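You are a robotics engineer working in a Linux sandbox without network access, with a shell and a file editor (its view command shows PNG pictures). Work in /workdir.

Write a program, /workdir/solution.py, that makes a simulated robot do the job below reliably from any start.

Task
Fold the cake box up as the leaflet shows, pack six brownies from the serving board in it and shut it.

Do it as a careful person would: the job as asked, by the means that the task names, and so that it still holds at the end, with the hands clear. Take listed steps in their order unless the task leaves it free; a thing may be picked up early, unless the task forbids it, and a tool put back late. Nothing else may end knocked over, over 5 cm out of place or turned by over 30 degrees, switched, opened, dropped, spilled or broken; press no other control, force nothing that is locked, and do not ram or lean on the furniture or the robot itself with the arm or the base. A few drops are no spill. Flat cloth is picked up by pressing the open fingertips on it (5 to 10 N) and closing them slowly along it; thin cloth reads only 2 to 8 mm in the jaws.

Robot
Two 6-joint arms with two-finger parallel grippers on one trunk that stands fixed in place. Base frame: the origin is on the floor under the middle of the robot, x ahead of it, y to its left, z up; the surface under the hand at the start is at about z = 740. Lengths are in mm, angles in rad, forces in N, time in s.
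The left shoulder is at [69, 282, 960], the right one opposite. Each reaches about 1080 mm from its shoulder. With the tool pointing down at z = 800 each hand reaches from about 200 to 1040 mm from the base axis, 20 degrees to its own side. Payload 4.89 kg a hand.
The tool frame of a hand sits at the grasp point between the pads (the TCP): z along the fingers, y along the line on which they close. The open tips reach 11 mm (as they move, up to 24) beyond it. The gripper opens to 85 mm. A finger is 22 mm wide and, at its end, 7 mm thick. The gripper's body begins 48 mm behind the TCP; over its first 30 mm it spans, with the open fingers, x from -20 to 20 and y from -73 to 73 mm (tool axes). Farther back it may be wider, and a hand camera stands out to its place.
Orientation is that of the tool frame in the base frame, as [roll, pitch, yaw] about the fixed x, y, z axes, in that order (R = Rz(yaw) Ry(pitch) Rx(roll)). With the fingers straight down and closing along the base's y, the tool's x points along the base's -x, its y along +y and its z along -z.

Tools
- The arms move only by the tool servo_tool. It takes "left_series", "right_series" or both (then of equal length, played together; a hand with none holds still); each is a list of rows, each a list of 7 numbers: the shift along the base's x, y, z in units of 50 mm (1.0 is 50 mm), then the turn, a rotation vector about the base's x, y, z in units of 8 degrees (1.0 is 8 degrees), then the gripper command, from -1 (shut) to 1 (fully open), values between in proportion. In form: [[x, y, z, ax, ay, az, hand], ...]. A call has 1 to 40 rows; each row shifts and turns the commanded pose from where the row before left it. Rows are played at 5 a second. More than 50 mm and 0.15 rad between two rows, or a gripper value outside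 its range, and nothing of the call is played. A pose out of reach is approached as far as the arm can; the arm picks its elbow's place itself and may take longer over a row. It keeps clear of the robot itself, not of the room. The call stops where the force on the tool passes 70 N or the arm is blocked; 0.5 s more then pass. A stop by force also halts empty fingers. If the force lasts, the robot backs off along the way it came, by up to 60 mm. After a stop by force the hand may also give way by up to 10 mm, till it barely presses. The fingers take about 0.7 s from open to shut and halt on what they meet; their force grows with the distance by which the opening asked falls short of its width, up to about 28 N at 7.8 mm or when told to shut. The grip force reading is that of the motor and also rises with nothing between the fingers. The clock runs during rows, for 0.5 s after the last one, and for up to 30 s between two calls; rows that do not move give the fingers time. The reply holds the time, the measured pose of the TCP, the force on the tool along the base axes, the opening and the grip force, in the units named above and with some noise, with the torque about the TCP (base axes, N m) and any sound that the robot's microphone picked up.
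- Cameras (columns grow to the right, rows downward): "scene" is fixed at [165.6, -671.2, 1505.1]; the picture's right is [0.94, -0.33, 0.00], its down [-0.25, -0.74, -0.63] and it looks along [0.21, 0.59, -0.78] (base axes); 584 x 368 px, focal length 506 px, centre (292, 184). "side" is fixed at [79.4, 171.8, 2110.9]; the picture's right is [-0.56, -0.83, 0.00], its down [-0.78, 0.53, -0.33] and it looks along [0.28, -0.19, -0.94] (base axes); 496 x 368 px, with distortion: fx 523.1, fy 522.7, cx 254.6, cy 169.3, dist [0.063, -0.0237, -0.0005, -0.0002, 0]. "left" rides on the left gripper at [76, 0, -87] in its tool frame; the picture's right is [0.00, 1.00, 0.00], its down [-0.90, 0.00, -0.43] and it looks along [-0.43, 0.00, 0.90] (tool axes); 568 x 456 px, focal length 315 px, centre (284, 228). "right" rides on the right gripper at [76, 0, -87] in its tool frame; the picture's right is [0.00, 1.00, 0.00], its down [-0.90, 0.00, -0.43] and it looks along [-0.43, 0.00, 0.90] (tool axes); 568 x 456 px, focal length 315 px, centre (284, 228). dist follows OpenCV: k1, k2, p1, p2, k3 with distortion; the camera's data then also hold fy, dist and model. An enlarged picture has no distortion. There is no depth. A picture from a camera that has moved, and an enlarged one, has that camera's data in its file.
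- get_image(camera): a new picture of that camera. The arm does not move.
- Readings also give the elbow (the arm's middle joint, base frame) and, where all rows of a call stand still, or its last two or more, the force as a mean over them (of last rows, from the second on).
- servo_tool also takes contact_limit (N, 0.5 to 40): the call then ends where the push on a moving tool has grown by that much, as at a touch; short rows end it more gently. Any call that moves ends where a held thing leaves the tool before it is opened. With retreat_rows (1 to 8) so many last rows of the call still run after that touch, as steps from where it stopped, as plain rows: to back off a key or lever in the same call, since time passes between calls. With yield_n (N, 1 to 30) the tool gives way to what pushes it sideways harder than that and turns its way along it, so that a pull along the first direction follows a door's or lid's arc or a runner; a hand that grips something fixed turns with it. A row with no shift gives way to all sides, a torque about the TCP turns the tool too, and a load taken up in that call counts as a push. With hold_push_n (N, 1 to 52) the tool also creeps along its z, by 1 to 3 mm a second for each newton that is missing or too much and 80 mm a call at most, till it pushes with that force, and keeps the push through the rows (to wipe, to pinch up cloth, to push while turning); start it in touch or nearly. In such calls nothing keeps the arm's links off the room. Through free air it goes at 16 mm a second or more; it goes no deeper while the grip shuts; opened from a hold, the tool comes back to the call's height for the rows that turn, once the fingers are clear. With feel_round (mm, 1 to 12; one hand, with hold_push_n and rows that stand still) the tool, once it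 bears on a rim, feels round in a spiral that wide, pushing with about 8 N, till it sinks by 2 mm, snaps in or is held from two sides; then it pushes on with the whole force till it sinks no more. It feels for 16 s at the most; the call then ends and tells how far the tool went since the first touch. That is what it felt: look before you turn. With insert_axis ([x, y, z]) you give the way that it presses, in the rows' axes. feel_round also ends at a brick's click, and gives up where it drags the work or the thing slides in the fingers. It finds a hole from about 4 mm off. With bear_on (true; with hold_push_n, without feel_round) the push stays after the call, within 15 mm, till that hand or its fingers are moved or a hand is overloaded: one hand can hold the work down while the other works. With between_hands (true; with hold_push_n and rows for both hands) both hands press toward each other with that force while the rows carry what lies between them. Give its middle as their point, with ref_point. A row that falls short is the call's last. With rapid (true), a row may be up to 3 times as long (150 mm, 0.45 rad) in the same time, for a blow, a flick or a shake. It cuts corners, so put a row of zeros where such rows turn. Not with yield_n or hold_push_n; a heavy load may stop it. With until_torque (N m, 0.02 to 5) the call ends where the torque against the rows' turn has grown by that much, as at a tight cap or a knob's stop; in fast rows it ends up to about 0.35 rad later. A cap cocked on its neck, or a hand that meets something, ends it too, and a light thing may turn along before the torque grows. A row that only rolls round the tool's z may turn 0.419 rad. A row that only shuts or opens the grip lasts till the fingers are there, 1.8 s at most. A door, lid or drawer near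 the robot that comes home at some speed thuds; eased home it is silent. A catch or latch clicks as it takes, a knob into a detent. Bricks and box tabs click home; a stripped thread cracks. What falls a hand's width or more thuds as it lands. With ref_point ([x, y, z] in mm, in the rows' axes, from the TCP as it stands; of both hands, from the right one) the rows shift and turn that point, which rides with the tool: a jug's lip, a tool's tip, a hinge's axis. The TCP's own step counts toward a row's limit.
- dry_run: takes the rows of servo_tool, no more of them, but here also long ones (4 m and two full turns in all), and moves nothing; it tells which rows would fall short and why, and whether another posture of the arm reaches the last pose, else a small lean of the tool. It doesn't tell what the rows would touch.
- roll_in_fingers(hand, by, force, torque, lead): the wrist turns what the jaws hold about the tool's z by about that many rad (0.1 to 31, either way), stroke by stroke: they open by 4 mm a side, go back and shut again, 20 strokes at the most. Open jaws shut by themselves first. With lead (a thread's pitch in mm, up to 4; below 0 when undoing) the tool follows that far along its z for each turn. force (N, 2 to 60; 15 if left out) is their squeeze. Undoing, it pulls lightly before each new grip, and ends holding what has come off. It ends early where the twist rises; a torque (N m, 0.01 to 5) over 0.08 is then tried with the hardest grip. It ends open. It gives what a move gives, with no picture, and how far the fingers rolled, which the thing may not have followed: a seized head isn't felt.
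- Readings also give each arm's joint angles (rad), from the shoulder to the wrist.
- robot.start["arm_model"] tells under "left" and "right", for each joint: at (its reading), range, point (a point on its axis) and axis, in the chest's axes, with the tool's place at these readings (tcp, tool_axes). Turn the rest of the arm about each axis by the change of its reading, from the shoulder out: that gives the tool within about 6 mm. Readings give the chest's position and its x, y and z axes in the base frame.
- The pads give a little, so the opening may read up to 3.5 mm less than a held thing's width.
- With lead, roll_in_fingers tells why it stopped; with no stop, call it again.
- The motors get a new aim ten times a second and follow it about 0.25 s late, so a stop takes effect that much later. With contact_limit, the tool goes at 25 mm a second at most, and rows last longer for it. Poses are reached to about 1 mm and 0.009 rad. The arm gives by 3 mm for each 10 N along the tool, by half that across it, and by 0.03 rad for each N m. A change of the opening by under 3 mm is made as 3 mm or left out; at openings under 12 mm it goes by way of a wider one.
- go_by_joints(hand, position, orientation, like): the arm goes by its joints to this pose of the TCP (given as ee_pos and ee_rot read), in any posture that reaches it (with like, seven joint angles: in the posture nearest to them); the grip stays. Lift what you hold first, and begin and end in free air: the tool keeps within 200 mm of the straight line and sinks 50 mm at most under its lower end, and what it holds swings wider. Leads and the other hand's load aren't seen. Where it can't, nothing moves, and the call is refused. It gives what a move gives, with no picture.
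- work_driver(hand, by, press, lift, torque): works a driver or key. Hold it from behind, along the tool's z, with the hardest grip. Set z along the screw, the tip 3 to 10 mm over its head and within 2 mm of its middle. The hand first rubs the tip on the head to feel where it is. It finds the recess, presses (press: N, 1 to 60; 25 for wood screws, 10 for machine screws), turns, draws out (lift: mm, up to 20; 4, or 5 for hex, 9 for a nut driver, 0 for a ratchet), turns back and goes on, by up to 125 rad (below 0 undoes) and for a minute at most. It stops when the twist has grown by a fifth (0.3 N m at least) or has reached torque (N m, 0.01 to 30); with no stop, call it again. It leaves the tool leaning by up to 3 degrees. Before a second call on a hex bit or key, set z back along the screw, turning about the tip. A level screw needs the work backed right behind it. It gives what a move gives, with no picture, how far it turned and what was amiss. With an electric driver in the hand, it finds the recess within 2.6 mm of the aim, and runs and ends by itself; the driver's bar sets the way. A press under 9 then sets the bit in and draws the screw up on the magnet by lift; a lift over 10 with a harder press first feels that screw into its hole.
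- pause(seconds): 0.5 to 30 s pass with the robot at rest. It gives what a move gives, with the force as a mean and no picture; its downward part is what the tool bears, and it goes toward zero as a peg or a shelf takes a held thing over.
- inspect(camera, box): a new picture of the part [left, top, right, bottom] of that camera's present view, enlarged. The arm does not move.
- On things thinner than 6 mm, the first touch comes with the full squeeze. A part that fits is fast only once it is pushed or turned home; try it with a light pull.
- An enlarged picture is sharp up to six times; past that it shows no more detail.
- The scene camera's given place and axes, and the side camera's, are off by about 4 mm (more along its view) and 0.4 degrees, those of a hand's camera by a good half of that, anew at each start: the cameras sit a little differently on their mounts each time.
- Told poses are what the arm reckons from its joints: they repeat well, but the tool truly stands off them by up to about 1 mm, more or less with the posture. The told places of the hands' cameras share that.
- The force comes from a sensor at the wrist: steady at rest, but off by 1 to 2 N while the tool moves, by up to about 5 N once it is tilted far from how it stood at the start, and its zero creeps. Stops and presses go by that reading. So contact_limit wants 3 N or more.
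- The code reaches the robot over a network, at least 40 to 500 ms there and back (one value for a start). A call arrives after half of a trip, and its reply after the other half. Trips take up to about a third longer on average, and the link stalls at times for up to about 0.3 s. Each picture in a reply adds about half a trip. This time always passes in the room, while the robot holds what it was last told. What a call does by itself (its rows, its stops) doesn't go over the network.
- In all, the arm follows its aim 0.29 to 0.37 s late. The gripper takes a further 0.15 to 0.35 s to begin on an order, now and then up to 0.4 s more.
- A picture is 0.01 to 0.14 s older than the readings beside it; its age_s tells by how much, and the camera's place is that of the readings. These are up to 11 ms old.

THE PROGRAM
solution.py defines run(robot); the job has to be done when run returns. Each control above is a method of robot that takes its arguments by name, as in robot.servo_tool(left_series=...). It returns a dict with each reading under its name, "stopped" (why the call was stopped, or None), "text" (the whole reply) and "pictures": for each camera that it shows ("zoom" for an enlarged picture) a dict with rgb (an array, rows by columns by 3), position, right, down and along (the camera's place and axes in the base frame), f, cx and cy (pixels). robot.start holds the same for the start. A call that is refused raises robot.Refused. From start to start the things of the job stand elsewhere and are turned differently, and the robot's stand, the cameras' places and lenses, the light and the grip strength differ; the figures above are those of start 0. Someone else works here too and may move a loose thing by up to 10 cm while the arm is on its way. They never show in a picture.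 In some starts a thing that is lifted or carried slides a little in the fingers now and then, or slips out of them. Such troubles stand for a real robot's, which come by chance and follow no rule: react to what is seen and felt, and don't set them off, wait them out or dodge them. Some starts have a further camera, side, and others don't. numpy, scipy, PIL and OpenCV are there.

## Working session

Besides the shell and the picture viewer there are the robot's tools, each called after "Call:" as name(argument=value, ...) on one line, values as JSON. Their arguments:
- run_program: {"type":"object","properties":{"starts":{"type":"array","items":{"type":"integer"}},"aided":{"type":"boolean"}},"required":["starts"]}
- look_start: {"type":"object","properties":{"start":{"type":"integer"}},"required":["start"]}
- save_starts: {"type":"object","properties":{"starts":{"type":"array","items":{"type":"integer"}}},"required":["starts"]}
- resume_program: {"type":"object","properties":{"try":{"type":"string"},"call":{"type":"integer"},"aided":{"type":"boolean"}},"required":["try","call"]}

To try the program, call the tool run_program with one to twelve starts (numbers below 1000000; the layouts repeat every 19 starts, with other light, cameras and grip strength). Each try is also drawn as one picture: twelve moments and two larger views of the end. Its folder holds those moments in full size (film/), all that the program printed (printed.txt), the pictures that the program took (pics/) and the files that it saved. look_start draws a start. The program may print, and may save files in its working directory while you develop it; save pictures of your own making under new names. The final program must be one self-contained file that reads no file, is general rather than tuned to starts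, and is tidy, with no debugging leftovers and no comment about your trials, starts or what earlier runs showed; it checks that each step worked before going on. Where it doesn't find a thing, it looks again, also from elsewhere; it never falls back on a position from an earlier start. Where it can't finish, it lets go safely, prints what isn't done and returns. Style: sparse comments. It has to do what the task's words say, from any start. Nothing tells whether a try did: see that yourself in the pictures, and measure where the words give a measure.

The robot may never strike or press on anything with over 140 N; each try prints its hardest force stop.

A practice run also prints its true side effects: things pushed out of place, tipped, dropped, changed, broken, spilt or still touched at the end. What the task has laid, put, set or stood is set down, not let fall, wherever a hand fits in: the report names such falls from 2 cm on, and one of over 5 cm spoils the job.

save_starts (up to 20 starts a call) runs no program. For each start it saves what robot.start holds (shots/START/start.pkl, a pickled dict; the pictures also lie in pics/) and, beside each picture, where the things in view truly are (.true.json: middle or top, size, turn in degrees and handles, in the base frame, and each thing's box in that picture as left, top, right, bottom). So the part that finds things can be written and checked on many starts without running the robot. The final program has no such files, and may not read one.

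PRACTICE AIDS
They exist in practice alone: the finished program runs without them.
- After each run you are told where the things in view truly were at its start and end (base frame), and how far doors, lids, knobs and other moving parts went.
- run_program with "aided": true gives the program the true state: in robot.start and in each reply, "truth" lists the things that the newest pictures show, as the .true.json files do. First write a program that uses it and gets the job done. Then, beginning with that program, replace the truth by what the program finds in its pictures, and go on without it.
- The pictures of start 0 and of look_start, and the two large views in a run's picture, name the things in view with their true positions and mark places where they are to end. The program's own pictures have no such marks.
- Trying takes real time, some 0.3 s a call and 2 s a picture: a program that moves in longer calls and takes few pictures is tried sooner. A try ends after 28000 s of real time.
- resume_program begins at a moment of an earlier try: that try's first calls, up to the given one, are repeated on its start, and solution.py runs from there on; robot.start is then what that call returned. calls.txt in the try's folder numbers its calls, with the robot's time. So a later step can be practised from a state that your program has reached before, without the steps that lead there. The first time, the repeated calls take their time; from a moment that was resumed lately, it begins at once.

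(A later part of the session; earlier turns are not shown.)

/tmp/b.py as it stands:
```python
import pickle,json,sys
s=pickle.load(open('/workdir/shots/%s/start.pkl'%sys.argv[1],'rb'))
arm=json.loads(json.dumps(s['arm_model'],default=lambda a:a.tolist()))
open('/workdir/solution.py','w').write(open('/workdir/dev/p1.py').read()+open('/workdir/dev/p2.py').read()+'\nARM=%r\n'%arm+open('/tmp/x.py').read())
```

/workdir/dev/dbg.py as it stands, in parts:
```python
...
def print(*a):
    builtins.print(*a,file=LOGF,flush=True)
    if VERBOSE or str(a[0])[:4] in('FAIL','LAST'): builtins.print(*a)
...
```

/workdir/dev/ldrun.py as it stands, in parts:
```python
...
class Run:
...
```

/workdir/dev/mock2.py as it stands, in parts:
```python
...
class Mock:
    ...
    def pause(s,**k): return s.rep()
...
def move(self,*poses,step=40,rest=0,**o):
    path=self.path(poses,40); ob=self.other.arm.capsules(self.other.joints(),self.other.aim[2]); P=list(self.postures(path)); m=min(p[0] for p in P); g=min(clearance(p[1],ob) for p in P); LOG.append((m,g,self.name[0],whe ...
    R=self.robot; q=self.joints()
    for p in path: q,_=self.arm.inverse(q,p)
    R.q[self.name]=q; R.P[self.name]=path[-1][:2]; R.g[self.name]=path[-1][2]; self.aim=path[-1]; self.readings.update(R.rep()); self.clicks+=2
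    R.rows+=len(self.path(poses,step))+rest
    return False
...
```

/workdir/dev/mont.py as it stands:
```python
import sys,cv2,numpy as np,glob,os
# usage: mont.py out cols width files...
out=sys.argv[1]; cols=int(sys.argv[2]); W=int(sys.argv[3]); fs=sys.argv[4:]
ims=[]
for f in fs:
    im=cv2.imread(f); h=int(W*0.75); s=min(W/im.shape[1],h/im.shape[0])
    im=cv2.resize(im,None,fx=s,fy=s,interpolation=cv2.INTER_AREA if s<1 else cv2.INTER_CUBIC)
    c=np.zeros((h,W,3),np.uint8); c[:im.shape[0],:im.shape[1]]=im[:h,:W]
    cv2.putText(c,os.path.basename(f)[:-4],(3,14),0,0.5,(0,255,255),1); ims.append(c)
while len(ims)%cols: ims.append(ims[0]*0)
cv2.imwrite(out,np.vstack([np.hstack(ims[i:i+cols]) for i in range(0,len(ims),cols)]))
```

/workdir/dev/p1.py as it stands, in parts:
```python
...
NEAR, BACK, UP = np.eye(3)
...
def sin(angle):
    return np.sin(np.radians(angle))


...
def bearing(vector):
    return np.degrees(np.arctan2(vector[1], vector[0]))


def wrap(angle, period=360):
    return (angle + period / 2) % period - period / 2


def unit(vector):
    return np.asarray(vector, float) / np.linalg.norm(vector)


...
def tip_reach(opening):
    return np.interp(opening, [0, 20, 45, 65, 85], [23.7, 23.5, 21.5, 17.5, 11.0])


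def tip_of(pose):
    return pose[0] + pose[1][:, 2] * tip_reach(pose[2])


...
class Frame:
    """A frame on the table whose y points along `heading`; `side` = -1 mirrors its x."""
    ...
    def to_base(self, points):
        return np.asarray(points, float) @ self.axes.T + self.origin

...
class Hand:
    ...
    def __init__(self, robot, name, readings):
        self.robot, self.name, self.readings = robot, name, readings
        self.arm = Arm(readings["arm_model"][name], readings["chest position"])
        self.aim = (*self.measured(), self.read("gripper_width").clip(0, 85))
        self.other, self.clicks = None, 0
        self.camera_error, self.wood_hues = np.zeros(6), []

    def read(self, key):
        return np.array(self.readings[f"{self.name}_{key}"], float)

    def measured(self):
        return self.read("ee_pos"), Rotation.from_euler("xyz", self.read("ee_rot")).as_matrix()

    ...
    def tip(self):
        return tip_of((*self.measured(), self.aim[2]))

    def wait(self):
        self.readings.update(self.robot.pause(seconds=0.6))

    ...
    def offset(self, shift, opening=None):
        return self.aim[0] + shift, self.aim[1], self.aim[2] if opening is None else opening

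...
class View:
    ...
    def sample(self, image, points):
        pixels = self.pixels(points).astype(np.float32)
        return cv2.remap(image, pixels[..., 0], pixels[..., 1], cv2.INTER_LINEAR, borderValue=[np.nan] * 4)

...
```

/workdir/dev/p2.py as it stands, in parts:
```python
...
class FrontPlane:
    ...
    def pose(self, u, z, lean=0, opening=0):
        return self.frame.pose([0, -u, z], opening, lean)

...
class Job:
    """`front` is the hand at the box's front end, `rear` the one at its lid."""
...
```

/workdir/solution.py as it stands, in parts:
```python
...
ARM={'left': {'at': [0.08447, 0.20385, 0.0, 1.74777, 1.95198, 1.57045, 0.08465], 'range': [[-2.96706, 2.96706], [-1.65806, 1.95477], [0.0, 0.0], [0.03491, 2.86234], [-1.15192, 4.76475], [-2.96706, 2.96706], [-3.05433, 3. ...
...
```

```bash
cd /workdir && ls runs | grep -E "^0(7[5-9]|8[0-9]|9[01])" | tr '\n' ' '; echo; grep -rliE "dent|squash|crush|spoil" runs --include=*.txt --include=*.json | head; for r in runs/08[3-6]_start37; do echo "== $r"; ls $r; tail -5 $r/printed.txt | cut -c1-400; done; diff <(sed -n '/def pick\|def pack/,/def swing_lid/p' dev/p2_084.py) <(sed -n '/def pick\|def pack/,/def swing_lid/p' dev/p2_091.py) | head -70; tail -32 runs/086_start37/solution.py | cut -c1-220
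```

```text
075_start25 076_start25 077_start25 078_start25 079_start25 080_start25 083_start26 084_start29 084_start30 084_start31 084_start32 084_start35 084_start37 085_start37 086_start37 087_start38 087_start39 087_start40 087_start41 087_start42 087_start43 087_start44 087_start45 087_start46 087_start47 088_start38 089_start45 090_start40 091_start42 091_start45 091_start47 091_start48 091_start49 091_start50 091_start51 091_start52 091_start53 091_start54 
== runs/084_start37
calls.txt
film
film.png
log.txt
pics
printed.txt
solution.py
state.json
FAIL Stuck('no more brownies are to be seen') call 313 bw=32 Lbe=82 Llidwg=93 lid=-1 lidflap=47 Rbe=82 Rlidwg=93 Rs=89 [('pack', 997), ('seek_brownies', 987)]
== runs/085_start37
calls.txt
film
film.png
log.txt
pics
printed.txt
solution.py
state.json
LAST 6 {'name': 'brownie', 'centre': [908.0, 143.0, 759.0], 'size': [38.0, 38.0, 22.0], 'yaw': -134.0, 'tilt': 0, 'foot_top_z': [748.0, 770.0]}
LAST [47.2, 44.1, 41, 37.9] 1 47.2:w47.2 g0.1 | 44.1:w43.9 g0.0 | 41:w41.2 g0.0 | 37.9:w38.0 g0.0 | w38.0 g0.1 | up w38.0 g0.2 | z759.0 [38.0, 38.0, 22.0]
FAIL Stuck('the left arm has no room for a move') call 235 fw=89 inw=96 Lfe=90 Ls=88 wtop=83 [('pack', 1181), ('go', 1166), ('travel', 299), ('move', 244)]
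== runs/086_start37
calls.txt
film
film.png
log.txt
pics
printed.txt
solution.py
state.json
LAST [45.5, 42.4, 39.3, 36.2] 1 45.5:w45.2 g0.1 | 42.4:w42.5 g0.0 | 39.3:w39.2 g0.0 | 36.2:w36.7 g1.0 | w36.7 g0.8 | up w36.7 g0.6 | z799.0 [38.0, 38.0, 22.0]
LAST [44.7, 41.6, 38.5, 35.4] 1 44.7:w44.5 g0.1 | 41.6:w41.6 g0.1 | 38.5:w38.3 g0.1 | 35.4:w35.3 g1.6 | w35.3 g1.1 | up w35.3 g1.1 | z798.0 [38.0, 38.0, 22.0]
LAST [46, 42, 38, 34.5] 0 w35.3 g1.1 | up w35.3 g1.4 | z799.0 [38.0, 38.0, 22.0]
LAST [46, 42.6, 39.4, 36.2] 0 w36.4 g0.9 | up w36.4 g0.4 | z799.0 [38.0, 38.0, 22.0]
LAST 6 packing call 324 t790 bw=32 Lbe=82 Llidwg=93 Ls=88 lid=-1 lidflap=47 Rlidwg=93
1c1
<     def pack_one(self, brownie, spot):
---
>     def pack_one(self, brownie, spot, opening):
27,31c27,28
<         # Cake dents easily: close in small steps, and only till the fingers bear on it.
<         hand.move(*(at(brownie, level + 5, opening, lean) for opening in (46, 42, 38, 34.5)), rest=4)
<         while hand.read("grasp_force") < 0.6 and hand.aim[2] > 26:
<             hand.move(hand.offset(0, hand.aim[2] - 3.1), rest=4)
<         opening = hand.aim[2]
---
>         # Cake dents easily: close in small steps, to just under its width.
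>         hand.move(*(at(brownie, level + 5, opening + gap, lean) for gap in (9.6, 6.4, 3.2, 0)), rest=4)
62c59
<         for _ in range(14):
---
>         for attempt in range(14):
70c67,69
<             hand = self.pack_one(strays[0] if strays else waiting.pop(0), free[0])
---
>             misses = max(0, attempt + len(free) - len(self.SPOTS))
>             opening = BROWNIE - min(3, 1.5 + 0.4 * misses)
>             hand = self.pack_one(strays[0] if strays else waiting.pop(0), free[0], opening)
89,90c88,89
<         def on_corner(gap, flap, squeeze=0, off=0):
<             """One finger on the lid, which stands `gap` open, the other on the flap, bent by `flap`."""
---
>         def on_corner(gap, flap, down=26, squeeze=0, off=0):
>             """One finger on the lid, which stands `gap` open, the other `down` the flap, bent by `flap`."""
93c92
<                                  hinge + polar(18, 180 - gap + flap) + polar(1.5 - squeeze, 90 - gap + flap))
---
>                                  hinge + polar(down, 180 - gap + flap) + polar(1.5 - squeeze, 90 - gap + flap))
108,111c107,118
<         front.move(on_corner(22, 35, 0, 50), on_corner(22, 35, 0, 10), rest=2)
<         front.move(on_corner(21, 35), on_corner(20, 50), step=3)
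<         for pose in ((19, 75, 2), (18, 103, 5), (13, 103, 5), (9, 103, 5)):
<             front.move(on_corner(*pose), step=2, rest=2)
---
>         for gap in (19, 17, 15):
>             front.move(on_corner(22, 35, off=50), on_corner(22, 35, off=10), rest=2)
>             idle = front.force()
>             front.move(on_corner(gap + 2, 35), on_corner(gap + 1, 50), step=3)
>             for pose in ((gap, 65, 26, 1), (gap, 80, 26, 2), (gap - 1, 100, 22, 4)):
>                 front.move(on_corner(*pose), step=2, rest=2)
>             if (idle - front.force()) @ self.box.axes[:, 1] > 1.5:
>                 break
>         else:
>             raise Stuck("the flap slipped from the finger")
>         for gap in (13, 9):
>             front.move(on_corner(gap, 103, 18, 5), step=2, rest=2)
        j=f.f_locals['self']; q=j.box.from_base(h.tip()); F=h.read('contact_force')@j.box.axes
        print('   ',h.robot.n,h.name[0],q,'w%.1f g%.1f'%(h.read('gripper_width'),h.read('grasp_force')),np.round(F),h.robot.angles())
after(Hand,'move',_tr)
TRACE=[]
def pack(s):
    h=s.front
    s.locate(h,RIM,0)
    bs=s.seek_brownies(); bs.sort(key=lambda b:s.box.from_base(b.origin)[1])
    print('LAST',len(bs),s.robot.br[0])
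    def truth(b):
        o=min(s.robot.br,key=lambda o:np.linalg.norm(np.array(o['centre'][:2])-b.origin[:2])); return o
    def go(b,seq,slow):
        def at(z,o): return Frame(*b.origin[:2],s.box.heading+wrap(b.heading-s.box.heading,90),s.box.side).pose([0,0,z],o)
        h.travel(at(90,52),90); h.move(at(90,52),rest=2)
        b=[c for c in find_brownies(h.view(),s.floor) if np.linalg.norm(c.origin-b.origin)<30][0]
        h.move(at(43,52)); h.move(at(13,52),step=5,rest=1); out=[]
        if slow:
            for o in seq:
                h.move(at(13,o),rest=3); out.append('%g:w%.1f g%.1f'%(o,h.read('gripper_width'),h.read('grasp_force')))
        else: h.move(*(at(13,o) for o in seq),rest=4)
        v=[]
        for _ in range(4): h.force(); v.append([h.read('gripper_width'),h.read('grasp_force')])
        out.append('w%.1f g%.1f'%tuple(np.mean(v,0)))
        h.move(at(53,seq[-1]),step=20,rest=2); out.append('up w%.1f g%.1f'%(h.read('gripper_width'),h.read('grasp_force')))
        h.view(); o=truth(b); out.append('z%.1f'%o['centre'][2])
        h.move(at(13.2,seq[-1]),step=5,rest=2); h.move(at(13.2,52),rest=3); h.move(at(90,52),rest=2); h.view(); o=truth(b)
        print('LAST',seq,slow,' | '.join(out),o.get('size'))
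    for b,(seq,slow) in zip(bs,[([46.8,43.7,40.6,37.5],1),([46.3,43.2,40.1,37],1),([45.5,42.4,39.3,36.2],1),([44.7,41.6,38.5,35.4],1),([46,42,38,34.5],0),([46,42.6,39.4,36.2],0)]):
        go(b,seq,slow)
Job.pack=pack

FIRST,LAST,RESUME=6,6,{'box': [651.16, 165.79, 225.46, 1], 'board': [778.54, 18.11, 224.5, 1], 'headroom': 170, 'err': [[2.96625, -1.39382, -4.00524, -0.00265, -0.00017, -0.00055], [0.11614, -0.57222, -5.53639, 0.00316, 
```

```bash
cd /workdir && cp dev/sol_134.py solution.py; P=runs/084_start37/pics; python dev/mont.py /tmp/a.png 5 360 $(ls $P/*.png | tail -25 | head -20); tail -14 runs/084_start37/log.txt | cut -c1-200
```

```text
    285 l [-188.8  199.7   42.1] w52.0 g0.1 [-0.  0.  0.] bw=32 Lbe=82 Llidwg=93 Ls=88 lid=-1 lidflap=47
    286 l [-189.   199.5   11.8] w52.0 g0.2 [-0.  0.  0.] bw=32 Lbe=82 Llidwg=93 Ls=88 lid=-1 lidflap=47
  STOP 287 stopped in row 8 (left hand): the held thing left the tool; the commanded pose is now the measured one
    287 l [-189.3  199.6   11.2] w34.4 g0.1 [-0.  0.  0.] bw=32 Lbe=82 Llidwg=93 Ls=88 lid=-1 lidflap=47
  STOP 288 stopped in row 5 (left hand): the held thing left the tool; the commanded pose is now the measured one
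    288 l [-189.3  199.6   11.4] w32.0 g0.1 [-0.  0.  0.] bw=32 Lbe=82 Llidwg=93 Ls=88 lid=-1 lidflap=47
  STOP 289 stopped in row 5 (left hand): the held thing left the tool; the commanded pose is now the measured one
    289 l [-189.3  199.6   10.7] w29.5 g1.0 [-0. -0. -0.] bw=32 Lbe=82 Llidwg=93 Ls=88 lid=-1 lidflap=47
    290 l [-46.1  30.7  53.2] w28.4 g0.1 [-0.  0. -0.] bw=32 fw=89 inw=96 Lbe=82 Lfe=90 Ls=88 Rbe=82 wtop=83
    291 l [-46.   30.8   8.3] w28.4 g0.1 [-0. -0.  0.] bw=32 fw=89 inw=96 Lbe=82 Lfe=90 Ls=88 Rbe=82 wtop=83
    292 l [-46.1  30.8   9.8] w46.8 g0.2 [-0. -0.  0.] bw=32 fw=89 inw=96 Lbe=82 Lfe=90 Ls=88 Rbe=82 wtop=83
    293 l [-45.8  30.9  69.2] w46.8 g0.0 [-0. -0. -0.] bw=32 fw=89 inw=96 Lbe=82 Lfe=90 Ls=88 Rbe=82 wtop=83
  loc 295 l [-0.8 -1.4] -0.1 f33 fw=89 inw=96 Lbe=82 Lfe=90 Ls=88 Rfe=90 Rs=89 wtop=83
FAIL Stuck('no more brownies are to be seen') call 313 bw=32 Lbe=82 Llidwg=93 lid=-1 lidflap=47 Rbe=82 Rlidwg=93 Rs=89 [('pack', 997), ('seek_brownies', 987)]
```

View /tmp/a.png

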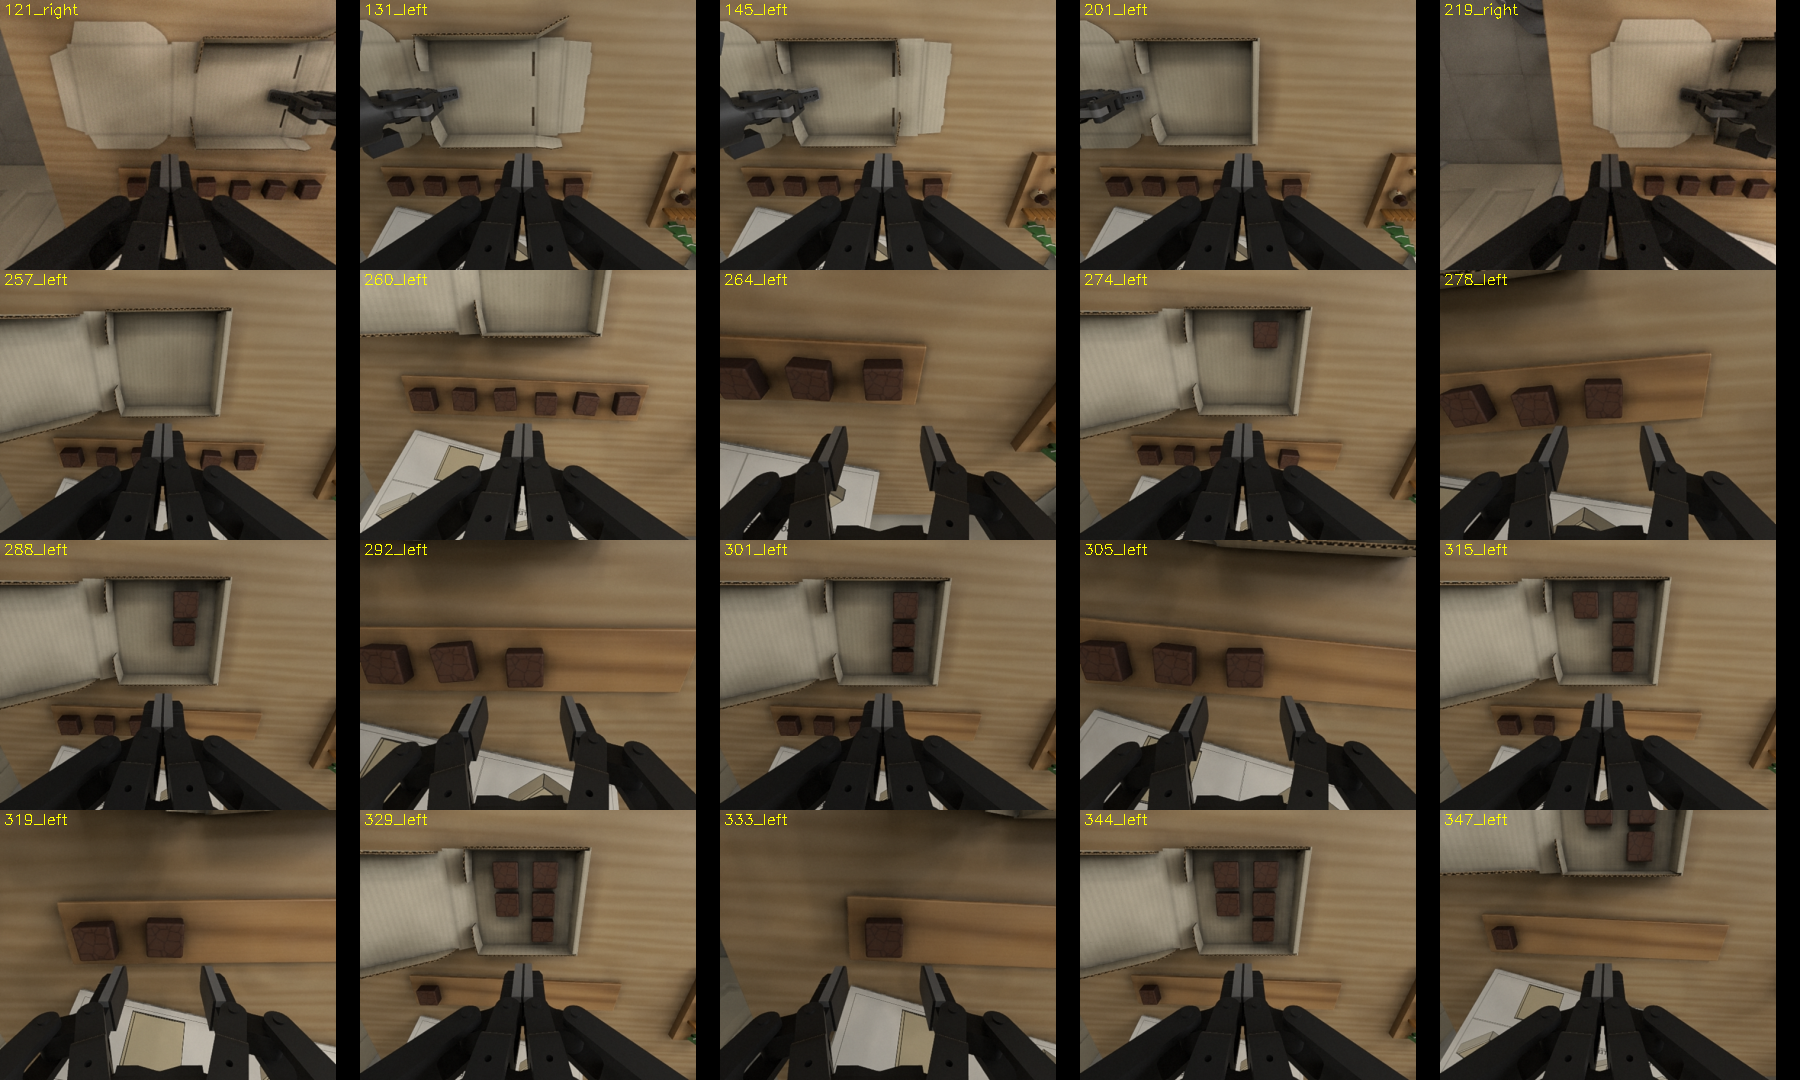

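```bash
cd /workdir && grep -E "^ +(2[3-8][0-9]) l|STOP" runs/084_start37/log.txt | grep -E "w(2|3)[0-9]\.|STOP" | cut -c1-75 | tail -32; cat > /tmp/x.py <<'E'

def run(robot):
    np.set_printoptions(precision=1,suppress=True,linewidth=200)
    S=dict(robot.start); S.update(robot.pause(seconds=0.5)); S['arm_model']=ARM
    class R: start=S
    j=Job(R)
    class Rb:
        def __getattr__(s,k):
            def f(**a):
                r=getattr(robot,k)(**a)
                if r.get('stopped'): out.append('!'+r['stopped'][11:60])
                return r
            return f
    for h in j.hands: h.robot=Rb()
    h=min(j.hands,key=lambda h:h.read('ee_pos')[2]); h.aim=(*h.measured(),52)
    def near():
        r=robot.get_image(camera=h.name)
        return min([t for t in r['truth'] if t['name']=='brownie'],key=lambda t:np.linalg.norm(t['centre']-h.tip()))
    p0=h.aim
    def at(w,dz=0): return (tip_of(p0)-p0[1][:,2]*tip_reach(w)+UP*dz,p0[1],w)
    for seq in SEQ:
        out=[]
        for w in seq:
            h.move(*map(at,np.atleast_1d(w)),rest=3); g=[]
            if np.min(w)<39:
                for _ in range(3): h.wait(); g.append(h.read('grasp_force'))
                out.append('%s:w%.1f g%.1f'%(np.min(w),h.read('gripper_width'),np.mean(g)))
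        print(' | '.join(out),{k:v for k,v in near().items() if k not in('name','box','foot_top_z','yaw','tilt')})
    h.move(at(50),rest=3); h.move(at(50,60))
SEQ=[(46.6,43.5,40.4,37.3),(46,43,39.8,36.5),(46,43,39.8,36.5,33.3),(46,43,39.8,36.5,33.3,30,27,24,20),(46,43,39.8,36.5,33.3,30,27,24,20)]
E
python /tmp/b.py 210
```

```text
  STOP 132 stopped in row 5 (left hand): the held thing left the tool; the 
  STOP 145 stopped in row 6 (left hand): the held thing left the tool; the 
  STOP 235 stopped in row 8 (left hand): the held thing left the tool; the 
    235 l [-200.2  -86.7   11.9] w35.3 g0.7 [ 0. -0.  0.] fw=89 inw=96 Lbe=
    236 l [  0.  -28.9  52.7] w35.3 g0.9 [-1. -0. -0.] fw=89 inw=96 Lfe=90 
    237 l [  0.  -28.8   7.5] w35.3 g0.3 [ 0. -0.  0.] fw=89 inw=96 Lfe=90 
    248 l [-199.7  -14.    12.6] w35.3 g0.9 [-0. -0.  0.] bw=32 fw=89 inw=9
    249 l [-46.  -29.3  52.5] w35.3 g1.4 [-0. -0. -0.] fw=89 inw=96 Lbe=82 
    250 l [-46.2 -29.1   7.7] w35.3 g1.5 [-0. -0. -0.] fw=89 inw=96 Lbe=82 
    261 l [-190.3   57.8   12.2] w34.7 g1.3 [-0. -0.  0.] bw=32 Lbe=82 Lfe=
    262 l [45.6 30.1 52.4] w34.7 g1.9 [-0.  0. -0.] bw=32 fw=89 inw=96 Lbe=
    263 l [45.6 30.1  7.1] w34.7 g1.7 [-1. -1.  0.] bw=32 fw=89 inw=96 Lbe=
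    274 l [-189.4  128.7   12.1] w35.3 g1.1 [ 0. -0.  0.] bw=32 Lbe=82 Llid
    275 l [-0.1 29.6 52.6] w35.3 g1.1 [-0. -0. -0.] bw=32 fw=89 inw=96 Lbe=
    276 l [ 0.1 30.   7.2] w35.3 g1.5 [-1. -0.  0.] bw=32 fw=89 inw=96 Lbe=
  STOP 287 stopped in row 8 (left hand): the held thing left the tool; the 
    287 l [-189.3  199.6   11.2] w34.4 g0.1 [-0.  0.  0.] bw=32 Lbe=82 Llid
  STOP 288 stopped in row 5 (left hand): the held thing left the tool; the 
    288 l [-189.3  199.6   11.4] w32.0 g0.1 [-0.  0.  0.] bw=32 Lbe=82 Llid
  STOP 289 stopped in row 5 (left hand): the held thing left the tool; the 
    289 l [-189.3  199.6   10.7] w29.5 g1.0 [-0. -0. -0.] bw=32 Lbe=82 Llid
```

Call:
resume_program(try="135_start210", call=268, aided=true)

```text
start 210: the program ran to its end; ended at 842 s after 87 calls; force stops 0; side effects: brownie broken; picture: runs/142_start210/film.png
truly, at the start (base frame, mm): cake box middle [567.0, 21.0, 742.0], turned -50.0 degrees; brownie middle [810.0, 8.0, 759.0], turned -135.0 degrees; cake box inside top [569.0, 22.0, 743.0], turned -50.0 degrees; brownie middle [623.0, -212.0, 759.0], turned -129.0 degrees; brownie middle [854.0, 64.0, 759.0], turned -128.0 degrees; brownie middle [713.0, -99.0, 759.0], turned -126.0 degrees; brownie middle [765.0, -49.0, 759.0], turned -130.0 degrees; brownie middle [668.0, -156.0, 759.0], turned -133.0 degrees; cake box left back ear middle [584.0, 166.0, 742.0], turned to 0.0 degrees (shut 90.0, open 0.0); cake box left lid wing middle [670.0, 225.0, 741.0], turned to 0.0 degrees (shut 90.0, open 0.0); cake box lid middle [727.0, 153.0, 741.0], turned to 0.1 degrees (shut 90.0, open 0.0); cake box back wall middle [649.0, 89.0, 742.0], turned to -0.1 degrees (shut 90.0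, open 0.0); cake box left side middle [503.0, 99.0, 742.0], turned to -0.0 degrees (shut 90.0, open 0.0); cake box right front ear middle [549.0, -125.0, 742.0], turned to -0.0 degrees (shut 90.0, open 0.0); leaflet middle [820.0, -332.0, 873.0], turned -131.0 degrees; cake box lid flap middle [801.0, 215.0, 741.0], turned to 0.0 degrees (shut 90.0, open 0.0)
truly, at the end (base frame, mm): cake box middle [595.0, 53.0, 741.0], turned -41.0 degrees; brownie middle [541.0, 63.0, 754.0], turned -132.0 degrees; cake box inside top [596.0, 55.0, 743.0], turned -41.0 degrees; brownie middle [576.0, 33.0, 754.0], turned -132.0 degrees; brownie middle [855.0, 64.0, 759.0], turned -128.0 degrees; brownie middle [714.0, -98.0, 759.0], turned -126.0 degrees; brownie middle [765.0, -49.0, 759.0], turned -130.0 degrees; brownie middle [810.0, 8.0, 759.0], turned -135.0 degrees; serving board middle [740.0, -75.0, 744.0], turned -131.0 degrees; cake box right side middle [656.0, -1.0, 761.0], turned to 88.7 degrees (shut 90.0, open 0.0); cake box right front ear middle [583.0, -47.0, 761.0], turned to 89.5 degrees (shut 90.0, open 0.0); cake box right back ear middle [697.0, 78.0, 761.0], turned to 82.0 degrees (shut 90.0, open 0.0); cake box wall top middle [540.0, -9.0, 781.0], turned to 87.3 degrees (shut 90.0, open 0.0); cake box inner wall middle [542.0, -7.0, 762.0], turned to 91.6 degrees (shut 90.0, open 0.0); cake box front wall middle [538.0, -12.0, 761.0], turned to 89.2 degrees (shut 90.0, open 0.0); cake box right lid wing middle [774.0, 141.0, 818.0], turned to 93.5 degrees (shut 90.0, open 0.0)
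truly, parts that move: cake box left back ear turns from 90 (shut) to 0 (open) degrees: 0 at the start, -33.1 to 158.1 on the way, 82 at the end; cake box left lid wing turns from 90 (shut) to 0 (open) degrees: 0 at the start, 0 to 172 on the way, 93.4 at the end; cake box lid turns from 90 (shut) to 0 (open) degrees: 0.1 at the start, -0.6 to 0.9 on the way, -0.6 at the end; cake box back wall turns from 90 (shut) to 0 (open) degrees: -0.1 at the start, -0.1 to 89.6 on the way, 31.5 at the end; cake box left side turns from 90 (shut) to 0 (open) degrees: -0 at the start, -0 to 147.9 on the way, 88.7 at the end; cake box right front ear turns from 90 (shut) to 0 (open) degrees: -0 at the start, -52.7 to 156.5 on the way, 89.5 at the end; cake box lid flap turns from 90 (shut) to 0 (open) degrees: 0 at the start, 0 to 104.4 on the way, 54.7 at the end; cake box right side turns from 90 (shut) to 0 (open) degrees: -0 at the start, -0 to 153 on the way, 88.7 at the end
37.3:w38.0 g0.2 {'centre': [714.0, -98.0, 759.0], 'size': [38.0, 38.0, 22.0]}
36.5:w35.2 g1.3 {'centre': [714.0, -98.0, 759.0], 'size': [38.0, 38.0, 22.0]}
36.5:w36.8 g1.3 | 33.3:w33.6 g2.3 {'centre': [714.0, -98.0, 759.0], 'size': [38.0, 38.0, 22.0]}
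36.5:w37.2 g1.0 | 33.3:w34.0 g1.9 | 30:w32.0 g4.3 | 27:w29.2 g5.7 | 24:w26.8 g8.0 | 20:w23.2 g9.9 {'centre': [714.0, -98.0, 759.0], 'size': [38.0, 38.0, 22.0]}
36.5:w36.4 g0.0 | 33.3:w33.6 g0.1 | 30:w30.4 g0.1 | 27:w26.4 g2.0 | 24:w25.2 g3.6 | 20:w23.2 g9.4 {'centre': [714.0, -98.0, 759.0], 'size': [38.0, 38.0, 22.0]}
```

```bash
cd /workdir && cat > /tmp/x.py <<'E'

def run(robot):
    np.set_printoptions(precision=1,suppress=True,linewidth=200)
    S=dict(robot.start); S.update(robot.pause(seconds=0.5)); S['arm_model']=ARM
    class R: start=S
    j=Job(R); flag=[]
    class Rb:
        def __getattr__(s,k):
            def f(**a):
                r=getattr(robot,k)(**a)
                if r.get('stopped'): flag.append(1)
                return r
            return f
    for h in j.hands: h.robot=Rb()
    h=min(j.hands,key=lambda h:h.read('ee_pos')[2]); h.aim=(*h.measured(),52)
    T=[t for t in robot.get_image(camera='scene')['truth']+robot.get_image(camera=h.name)['truth'] if t['name']=='brownie' and t['centre'][2]>757]
    T=sorted({tuple(t['centre']):t for t in T}.values(),key=lambda t:np.linalg.norm(t['centre']-h.tip()))
    y0=h.aim[1][:,1]; side=np.sign(np.cross(h.aim[1][:,0],y0)[2])*-1
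    P={'A':lambda c:[(c+8.1,c+4.9,c+1.7,c-1.5)],'B':lambda c:[c+1.7,c-1.5],'C':lambda c:[c+3.1,c,c-3.1],'D':lambda c:[c+.6,c-2.5]}
    for t,name in zip(T,PROT):
        F=Frame(*t['centre'][:2],bearing(y0)+wrap(t['yaw']-bearing(y0),90),1)
        cam=F.axes.T@h.aim[1][:,0]
        at=lambda w,z=13:F.pose([0,0,z],w,camera=cam)
        h.move(h.offset(UP*50,52),at(52,63)); h.move(at(52),step=8,rest=1)
        c=38; out=[]
        for k in range(N):
            flag.clear()
            for w in P[name](c): h.move(*map(at,np.atleast_1d(w)),rest=4)
            g=[h.read('grasp_force')]
            for _ in range(2): h.wait(); g.append(h.read('grasp_force'))
            w=h.read('gripper_width'); dent=np.mean(g)<.3 and w<c-1.1
            out.append('%.1f/%.1f%s%s'%(c-w,np.mean(g),'!'*len(flag),'D'*int(dent)))
            if dent: c=float(w)
            h.move(at(52),rest=3)
            if c<32: break
        print(name,'c',c,' '.join(out))
    h.move(h.offset(UP*50))
PROT='ABC';N=25
E
python /tmp/b.py 210
```

```text
(no output)
```

Call:
resume_program(try="135_start210", call=268, aided=true)

```text
start 210: the program ran to its end; ended at 1334 s after 385 calls; force stops 0; side effects: none; picture: runs/143_start210/film.png
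truly, at the start (base frame, mm): cake box middle [567.0, 21.0, 742.0], turned -50.0 degrees; brownie middle [810.0, 8.0, 759.0], turned -135.0 degrees; cake box inside top [569.0, 22.0, 743.0], turned -50.0 degrees; brownie middle [623.0, -212.0, 759.0], turned -129.0 degrees; brownie middle [854.0, 64.0, 759.0], turned -128.0 degrees; brownie middle [713.0, -99.0, 759.0], turned -126.0 degrees; brownie middle [765.0, -49.0, 759.0], turned -130.0 degrees; brownie middle [668.0, -156.0, 759.0], turned -133.0 degrees; cake box left back ear middle [584.0, 166.0, 742.0], turned to 0.0 degrees (shut 90.0, open 0.0); cake box left lid wing middle [670.0, 225.0, 741.0], turned to 0.0 degrees (shut 90.0, open 0.0); cake box lid middle [727.0, 153.0, 741.0], turned to 0.1 degrees (shut 90.0, open 0.0); cake box back wall middle [649.0, 89.0, 742.0], turned to -0.1 degrees (shut 90.0, open 0.0); cake box left side middle [503.0, 99.0, 742.0], turned to -0.0 degrees (shut 90.0, open 0.0); cake box right front ear middle [549.0, -125.0, 742.0], turned to -0.0 degrees (shut 90.0, open 0.0); leaflet middle [820.0, -332.0, 873.0], turned -131.0 degrees; cake box lid flap middle [801.0, 215.0, 741.0], turned to 0.0 degrees (shut 90.0, open 0.0)
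truly, at the end (base frame, mm): cake box middle [595.0, 53.0, 741.0], turned -41.0 degrees; brownie middle [541.0, 63.0, 754.0], turned -132.0 degrees; cake box inside top [596.0, 55.0, 743.0], turned -41.0 degrees; brownie middle [576.0, 33.0, 754.0], turned -132.0 degrees; brownie middle [855.0, 64.0, 759.0], turned -128.0 degrees; brownie middle [712.0, -98.0, 759.0], turned -126.0 degrees; brownie middle [765.0, -49.0, 759.0], turned -126.0 degrees; brownie middle [810.0, 8.0, 759.0], turned -126.0 degrees; serving board middle [740.0, -75.0, 744.0], turned -131.0 degrees; cake box right lid wing middle [774.0, 141.0, 818.0], turned to 93.5 degrees (shut 90.0, open 0.0); cake box right back ear middle [697.0, 78.0, 761.0], turned to 82.0 degrees (shut 90.0, open 0.0); cake box right side middle [656.0, -1.0, 761.0], turned to 88.7 degrees (shut 90.0, open 0.0); cake box back wall middle [663.0, 131.0, 752.0], turned to 31.5 degrees (shut 90.0, open 0.0); cake box lid middle [721.0, 196.0, 804.0], turned to -0.6 degrees (shut 90.0, open 0.0); cake box lid flap middle [768.0, 249.0, 861.0], turned to 54.7 degrees (shut 90.0, open 0.0); cake box left back ear middle [607.0, 158.0, 761.0], turned to 82.0 degrees (shut 90.0, open 0.0)
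truly, parts that move: cake box left back ear turns from 90 (shut) to 0 (open) degrees: 0 at the start, 0 to 82 on the way, 82 at the end; cake box left lid wing turns from 90 (shut) to 0 (open) degrees: 0 at the start, 0 to 0 on the way, 0 at the end; cake box lid turns from 90 (shut) to 0 (open) degrees: 0.1 at the start, -0.6 to 0.1 on the way, -0.6 at the end; cake box back wall turns from 90 (shut) to 0 (open) degrees: -0.1 at the start, -0.1 to 31.5 on the way, 31.5 at the end; cake box left side turns from 90 (shut) to 0 (open) degrees: -0 at the start, -0 to -0 on the way, -0 at the end; cake box right front ear turns from 90 (shut) to 0 (open) degrees: -0 at the start, -0 to -0 on the way, -0 at the end; cake box lid flap turns from 90 (shut) to 0 (open) degrees: 0 at the start, 0 to 54.7 on the way, 54.7 at the end; cake box right side turns from 90 (shut) to 0 (open) degrees: 88.7 at the start, 88.7 to 88.7 on the way, 88.7 at the end
A c 35.6 2.8/1.4 2.8/1.4 1.2/1.2 0.8/1.2 2.8/1.0 1.2/1.1 2.8/1.5 1.6/0.9 1.2/0.7 2.8/1.2 1.2/1.2 0.8/0.9 2.8/1.2 1.2/0.4! 1.2/0.2D 2.8/1.3 1.6/0.9 1.2/1.5 2.8/1.8 1.2/0.7! 1.2/0.8 1.2/0.2D 1.6/1.0 1.2/0.9 2.8/1.6
B c 38 3.2/5.2! 1.2/1.3 2.8/1.4 1.2/0.8! 0.8/0.7 2.8/1.4 1.2/1.0 0.8/0.9 2.8/1.4 0.8/1.5! 2.8/1.1 1.2/1.0 0.8/0.8 0.8/0.9 1.2/0.6 0.8/0.7 1.2/0.6 0.8/1.0 2.8/1.2 1.2/1.3 0.8/1.0 2.8/1.5 2.8/1.1 1.6/0.9! 0.8/1.0
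C c 38 3.2/1.8 3.2/1.7 2.8/1.4 2.8/1.2 2.8/3.8! 2.4/1.0 2.0/1.0 2.8/0.9 2.4/1.3 2.8/1.0 2.4/1.1 2.0/0.7 2.8/0.9 2.4/1.3 2.8/1.2 2.4/0.9 2.0/1.0 2.4/1.1 2.4/0.6 2.8/1.1 2.4/0.7 2.4/0.7 2.8/1.0 2.8/1.0 4.4/1.4
```

```bash
cd /workdir && cp /tmp/x.py dev/x_dent.py && cat > /tmp/x.py <<'E'

def run(robot):
    np.set_printoptions(precision=1,suppress=True,linewidth=200)
    S=dict(robot.start); S.update(robot.pause(seconds=0.5)); S['arm_model']=ARM
    class R: start=S
    j=Job(R)
    for h in j.hands: h.robot=robot
    h=min(j.hands,key=lambda h:h.read('ee_pos')[2]); h.aim=(*h.measured(),36.5)
    p0=h.aim
    def at(w,dz=0): return (tip_of(p0)-p0[1][:,2]*tip_reach(w)+UP*dz,p0[1],w)
    def g(n=4):
        v=[]
        for _ in range(n): h.wait(); v.append(float(h.read('grasp_force')))
        return v
    print('as gripped',h.read('gripper_width'),g(10))
    out=[]
    for k in range(25):
        h.move(at(70),rest=3); h.move(at(W),rest=4); v=np.mean(g(3)); out.append('%.1f/%.1f'%(h.read('gripper_width'),v))
        if v<.3: break
    print(*out); out=[]
    for w in (36.5,35.5,34.5,33.5,32.5,31.5,30.5):
        h.move(at(w+6.4),at(w+3.2),rest=4); h.move(at(w),rest=4); v=np.mean(g(3)); out.append('%.1f/%.1f'%(h.read('gripper_width'),v))
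        if v>.6: break
    print(*out)
    h.move(at(50),rest=3); h.move(at(50,60))
W=33
E
python /tmp/b.py 214
```

```text
(no output)
```

Call:
resume_program(try="135_start214", call=230, aided=true)

```text
start 214: the program ran to its end; ended at 799 s after 143 calls; force stops 0; side effects: none; picture: runs/144_start214/film.png
truly, at the start (base frame, mm): cake box middle [694.0, 187.0, 741.0], turned 137.0 degrees; brownie middle [669.0, -123.0, 759.0], turned -137.0 degrees; cake box inside top [693.0, 186.0, 743.0], turned 137.0 degrees; brownie middle [821.0, 31.0, 759.0], turned -139.0 degrees; brownie middle [869.0, 84.0, 759.0], turned -132.0 degrees; brownie middle [620.0, -176.0, 759.0], turned -133.0 degrees; brownie middle [717.0, -69.0, 759.0], turned -130.0 degrees; brownie middle [772.0, -22.0, 759.0], turned -134.0 degrees; cake box right front ear middle [692.0, 335.0, 741.0], turned to 0.0 degrees (shut 90.0, open 0.0); cake box lid flap middle [489.0, -37.0, 741.0], turned to 0.0 degrees (shut 90.0, open 0.0); cake box right side middle [619.0, 256.0, 741.0], turned to 0.0 degrees (shut 90.0, open 0.0); cake box front wall middle [766.0, 266.0, 741.0], turned to -0.0 degrees (shut 90.0, open 0.0); cake box wall top middle [781.0, 283.0, 741.0], turned to 0.0 degrees (shut 90.0, open 0.0); cake box left lid wing middle [620.0, -29.0, 741.0], turned to 0.0 degrees (shut 90.0, open 0.0); cake box inner wall middle [796.0, 299.0, 741.0], turned to 0.0 degrees (shut 90.0, open 0.0); cake box lid middle [554.0, 35.0, 741.0], turned to 0.0 degrees (shut 90.0, open 0.0)
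truly, at the end (base frame, mm): cake box middle [641.0, 128.0, 741.0], turned 138.0 degrees; brownie middle [669.0, -123.0, 759.0], turned -137.0 degrees; cake box inside top [640.0, 127.0, 743.0], turned 138.0 degrees; brownie middle [821.0, 31.0, 759.0], turned -139.0 degrees; brownie middle [870.0, 84.0, 759.0], turned -131.0 degrees; brownie middle [620.0, -176.0, 759.0], turned -133.0 degrees; brownie middle [717.0, -69.0, 759.0], turned -130.0 degrees; brownie middle [772.0, -22.0, 759.0], turned -134.0 degrees; cake box left side middle [702.0, 73.0, 761.0], turned to 88.2 degrees (shut 90.0, open 0.0); serving board middle [746.0, -47.0, 744.0], turned -135.0 degrees; cake box wall top middle [697.0, 190.0, 781.0], turned to 78.7 degrees (shut 90.0, open 0.0); cake box inner wall middle [694.0, 187.0, 763.0], turned to 100.0 degrees (shut 90.0, open 0.0); cake box left back ear middle [627.0, 23.0, 762.0], turned to 80.4 degrees (shut 90.0, open 0.0); leaflet middle [877.0, -206.0, 873.0], turned -147.0 degrees; snowman head middle [1072.0, 290.0, 767.0], turned -135.0 degrees; cake box back wall middle [571.0, 51.0, 751.0], turned to 29.4 degrees (shut 90.0, open 0.0)
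truly, parts that move: cake box right front ear turns from 90 (shut) to 0 (open) degrees: 0 at the start, 0 to 0 on the way, 0 at the end; cake box lid flap turns from 90 (shut) to 0 (open) degrees: 0 at the start, 0 to 0 on the way, 0 at the end; cake box right side turns from 90 (shut) to 0 (open) degrees: 0 at the start, 0 to 0 on the way, 0 at the end; cake box front wall turns from 90 (shut) to 0 (open) degrees: -0 at the start, -0 to -0 on the way, -0 at the end; cake box wall top turns from 90 (shut) to 0 (open) degrees: 0 at the start, 0 to 78.7 on the way, 78.7 at the end; cake box left lid wing turns from 90 (shut) to 0 (open) degrees: 0 at the start, 0 to 0 on the way, 0 at the end; cake box inner wall turns from 90 (shut) to 0 (open) degrees: 0 at the start, 0 to 100 on the way, 100 at the end; cake box lid turns from 90 (shut) to 0 (open) degrees: 0 at the start, 0 to 0 on the way, 0 at the end
as gripped 37.3 [1.1, 1.1, 0.5, 1.1, 1.0, 0.8, 0.6, 1.2, 1.4, 1.1]
34.0/2.4 34.0/2.1 34.0/2.4 34.0/2.5 33.6/2.5 34.0/2.2 33.6/2.6 33.6/2.0 33.6/2.7 33.6/2.4 32.4/3.9 34.0/2.3 34.0/2.4 34.0/2.3 34.0/2.7 34.0/2.4 34.0/2.3 34.0/2.5 34.0/2.7 34.0/2.5 34.0/2.6 33.6/2.5 33.6/2.7 33.6/2.4 33.6/2.4
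35.2/1.3
```

```bash
cd /workdir && cp /tmp/x.py dev/x_dent2.py && python - <<'E'
s=open('/workdir/dev/x_dent.py').read()
s=s.replace("'D':lambda c:[c+.6,c-2.5]}","'D':lambda c:[c+.6,c-2.5],'E':lambda c:[c-4],'F':lambda c:[c-2.5],'G':lambda c:[(c+5.6,c+2.4,c-.8,c-4)]}").replace("PROT='ABC';N=25","PROT='EFG';N=25").replace("if c<32: break","if c<35: break")
s=s.replace("cam=F.axes.T@h.aim[1][:,0]","cam=F.axes.T@h.aim[1][:,0]; cam=np.round(cam)")
open('/tmp/x.py','w').write(s)
E
python /tmp/b.py 210
```

```text
(no output)
```

Call:
resume_program(try="135_start210", call=268, aided=true)

```text
start 210: the program ran to its end; ended at 1174 s after 290 calls; force stops 0; side effects: brownie broken; picture: runs/145_start210/film.png
truly, at the start (base frame, mm): cake box middle [567.0, 21.0, 742.0], turned -50.0 degrees; brownie middle [810.0, 8.0, 759.0], turned -135.0 degrees; cake box inside top [569.0, 22.0, 743.0], turned -50.0 degrees; brownie middle [623.0, -212.0, 759.0], turned -129.0 degrees; brownie middle [854.0, 64.0, 759.0], turned -128.0 degrees; brownie middle [713.0, -99.0, 759.0], turned -126.0 degrees; brownie middle [765.0, -49.0, 759.0], turned -130.0 degrees; brownie middle [668.0, -156.0, 759.0], turned -133.0 degrees; cake box left back ear middle [584.0, 166.0, 742.0], turned to 0.0 degrees (shut 90.0, open 0.0); cake box left lid wing middle [670.0, 225.0, 741.0], turned to 0.0 degrees (shut 90.0, open 0.0); cake box lid middle [727.0, 153.0, 741.0], turned to 0.1 degrees (shut 90.0, open 0.0); cake box back wall middle [649.0, 89.0, 742.0], turned to -0.1 degrees (shut 90.0, open 0.0); cake box left side middle [503.0, 99.0, 742.0], turned to -0.0 degrees (shut 90.0, open 0.0); cake box right front ear middle [549.0, -125.0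, 742.0], turned to -0.0 degrees (shut 90.0, open 0.0); leaflet middle [820.0, -332.0, 873.0], turned -131.0 degrees; cake box lid flap middle [801.0, 215.0, 741.0], turned to 0.0 degrees (shut 90.0, open 0.0)
truly, at the end (base frame, mm): cake box middle [595.0, 53.0, 741.0], turned -41.0 degrees; brownie middle [541.0, 63.0, 754.0], turned -132.0 degrees; cake box inside top [596.0, 55.0, 743.0], turned -41.0 degrees; brownie middle [576.0, 33.0, 754.0], turned -132.0 degrees; brownie middle [855.0, 64.0, 759.0], turned -128.0 degrees; brownie middle [713.0, -99.0, 759.0], turned -126.0 degrees; brownie middle [766.0, -49.0, 759.0], turned -130.0 degrees; brownie middle [810.0, 7.0, 759.0], turned -135.0 degrees; serving board middle [741.0, -75.0, 744.0], turned -131.0 degrees; cake box right lid wing middle [774.0, 141.0, 818.0], turned to 93.5 degrees (shut 90.0, open 0.0); cake box right back ear middle [697.0, 78.0, 761.0], turned to 82.0 degrees (shut 90.0, open 0.0); cake box right side middle [656.0, -1.0, 761.0], turned to 88.7 degrees (shut 90.0, open 0.0); cake box back wall middle [663.0, 131.0, 752.0], turned to 31.5 degrees (shut 90.0, open 0.0); cake box lid middle [721.0, 196.0, 804.0], turned to -0.6 degrees (shut 90.0, open 0.0); cake box lid flap middle [768.0, 249.0, 861.0], turned to 54.7 degrees (shut 90.0, open 0.0); cake box left back ear middle [607.0, 158.0, 761.0], turned to 82.0 degrees (shut 90.0, open 0.0)
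truly, parts that move: cake box left back ear turns from 90 (shut) to 0 (open) degrees: 0 at the start, 0 to 82 on the way, 82 at the end; cake box left lid wing turns from 90 (shut) to 0 (open) degrees: 0 at the start, 0 to 0 on the way, 0 at the end; cake box lid turns from 90 (shut) to 0 (open) degrees: 0.1 at the start, -0.6 to 0.1 on the way, -0.6 at the end; cake box back wall turns from 90 (shut) to 0 (open) degrees: -0.1 at the start, -0.1 to 31.5 on the way, 31.5 at the end; cake box left side turns from 90 (shut) to 0 (open) degrees: -0 at the start, -0 to -0 on the way, -0 at the end; cake box right front ear turns from 90 (shut) to 0 (open) degrees: -0 at the start, -0 to -0 on the way, -0 at the end; cake box lid flap turns from 90 (shut) to 0 (open) degrees: 0 at the start, 0 to 54.7 on the way, 54.7 at the end; cake box right side turns from 90 (shut) to 0 (open) degrees: 88.7 at the start, 88.7 to 88.7 on the way, 88.7 at the end
E c 34.8 3.2/1.6 3.2/0.6! 4.0/1.0 3.6/1.0 3.2/0.4 4.0/1.0 3.6/0.9 3.2/0.4 4.0/0.9 3.6/0.7 3.2/0.4 4.0/0.8 3.6/0.6 3.2/0.6 4.0/1.1 3.6/0.7 3.2/0.4 4.0/0.7 3.6/0.8 3.2/0.2D
F c 38 2.0/1.0 2.8/1.1 1.6/0.5! 2.4/1.2 2.0/1.3 2.0/0.8! 3.6/1.6 2.0/1.0 2.0/0.9 2.0/0.6! 1.6/0.8! 2.4/0.9! 1.6/0.7 2.4/0.9 2.0/0.9 2.4/0.8! 2.0/1.1 2.4/0.5! 2.0/0.9 -4.4/0.7! 2.4/0.9 2.0/1.3 3.6/1.5 2.4/0.9 1.6/1.1
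G c 38 4.0/2.3 3.2/1.4 4.0/1.9 3.6/1.7 4.0/2.2 4.0/1.8 3.2/1.4 4.0/2.0 3.2/1.6 4.0/2.4 3.2/1.8 4.0/2.3 4.0/2.2 3.2/1.9 4.0/2.2 4.0/2.1 4.0/2.0 3.2/1.9 3.2/1.8 4.0/2.4 3.2/1.4 4.0/2.2 4.0/2.3 4.0/2.3 4.0/2.3
```

```bash
cd /workdir && cp dev/sol_134.py solution.py && cd dev && cp p1.py p1_134.py && cp p2.py p2_134.py && nproc && cat > t_foot.py <<'E'
exec(open('/workdir/dev/ldrun.py').read())
from multiprocessing import Pool
def one(d):
    try: r=Run(d)
    except Exception as e: return d+' '+repr(e)
    out=[]
    for n,v in r.V.items():
        if 'scene' in n or int(n[:3])<240: continue
        p=v.picture; z=0.9*p['along']-0.43*p['down']; z=unit(z); x=unit(np.cross(p['right'],z))
        tcp=p['position']-76*x+87*z; tip=tcp+z*tip_reach(36.5); lean=np.degrees(np.arccos(-z[2]))
        if abs(tip[2]-740-53-11*sin(lean))>2.5 or lean>20: continue
        near=unit(x*(1,1,0)); o=tip+near*5*sin(lean)
        F=Frame(*o[:2],bearing(near)+90,1)
        dark=np.float32((v.cake>0)|(v.light<v.wood_light-1.45))
        heights=np.arange(68,25,-0.5)
        face=F.to_base([[(18,y,h) for y in(-8,-4,0,4,8)] for h in heights])
        m=v.sample(dark,face).mean(1)>.5
        out.append('%s:%.1f%s'%(n[:3],heights[np.argmin(m)],'L'*int(lean>8)))
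    return d.split('/')[-1]+' '+' '.join(out)
with Pool(4) as P:
    for l in P.imap(one,sorted(glob.glob('/workdir/runs/13[45]_start*'))): print(l,flush=True)
E
time python t_foot.py
```

```text
2
134_start200 277:49.0 297:48.5 313:49.0 329:48.0 347:48.5 362:47.0
134_start201 282:48.5 298:48.5 314:44.0 330:44.0 345:47.5 361:47.0
134_start202 278:47.5 294:48.0 309:46.0 325:46.0 341:46.5
134_start203 278:49.0L 293:49.0L 309:48.0L 341:51.0 359:47.5
134_start204 278:50.5 294:50.0 310:48.5 326:49.0 341:48.5 357:46.5
134_start205 279:49.0L 295:48.5 311:48.5 327:47.5 343:47.5 358:49.5
134_start206 277:45.5 292:45.0 308:45.5 324:45.0 340:49.0 355:49.5
134_start207 277:50.5 293:49.0 309:50.0 337:48.5 353:68.0 369:50.5 387:68.0 406:50.0
134_start208 278:51.0L 294:52.0 310:51.0 325:52.5 341:53.0 357:53.5
134_start209 287:51.5 302:68.0 318:49.0 334:49.5 350:49.5 365:50.5 384:49.5
135_start210 288:47.5 304:49.5 320:68.0 336:49.0 351:49.5 367:50.5 386:68.0
135_start211 282:48.5L 298:48.5L 314:46.5 330:47.5 346:47.0 361:46.5
135_start212 278:45.5 294:46.0 310:46.0 326:46.0 341:45.5
135_start213 291:47.5 308:46.5 326:45.5 342:47.5 358:48.0 374:49.0
135_start214 276:32.0 296:47.0 313:49.5 330:52.5
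135_start215 289:48.5 305:68.0 321:50.5 337:49.5 352:50.0 368:49.0 387:68.0 406:46.5
135_start216 297:44.5 312:48.5 328:48.0 344:48.0 360:48.0 375:46.5
135_start217 281:48.5L 296:46.5 312:44.5 328:43.0 344:45.5 360:45.0
135_start218 281:43.0 297:47.5 312:47.5 328:47.0 344:48.5 360:50.5
real	0m24.127s
user	0m43.057s
sys	0m3.306s
```

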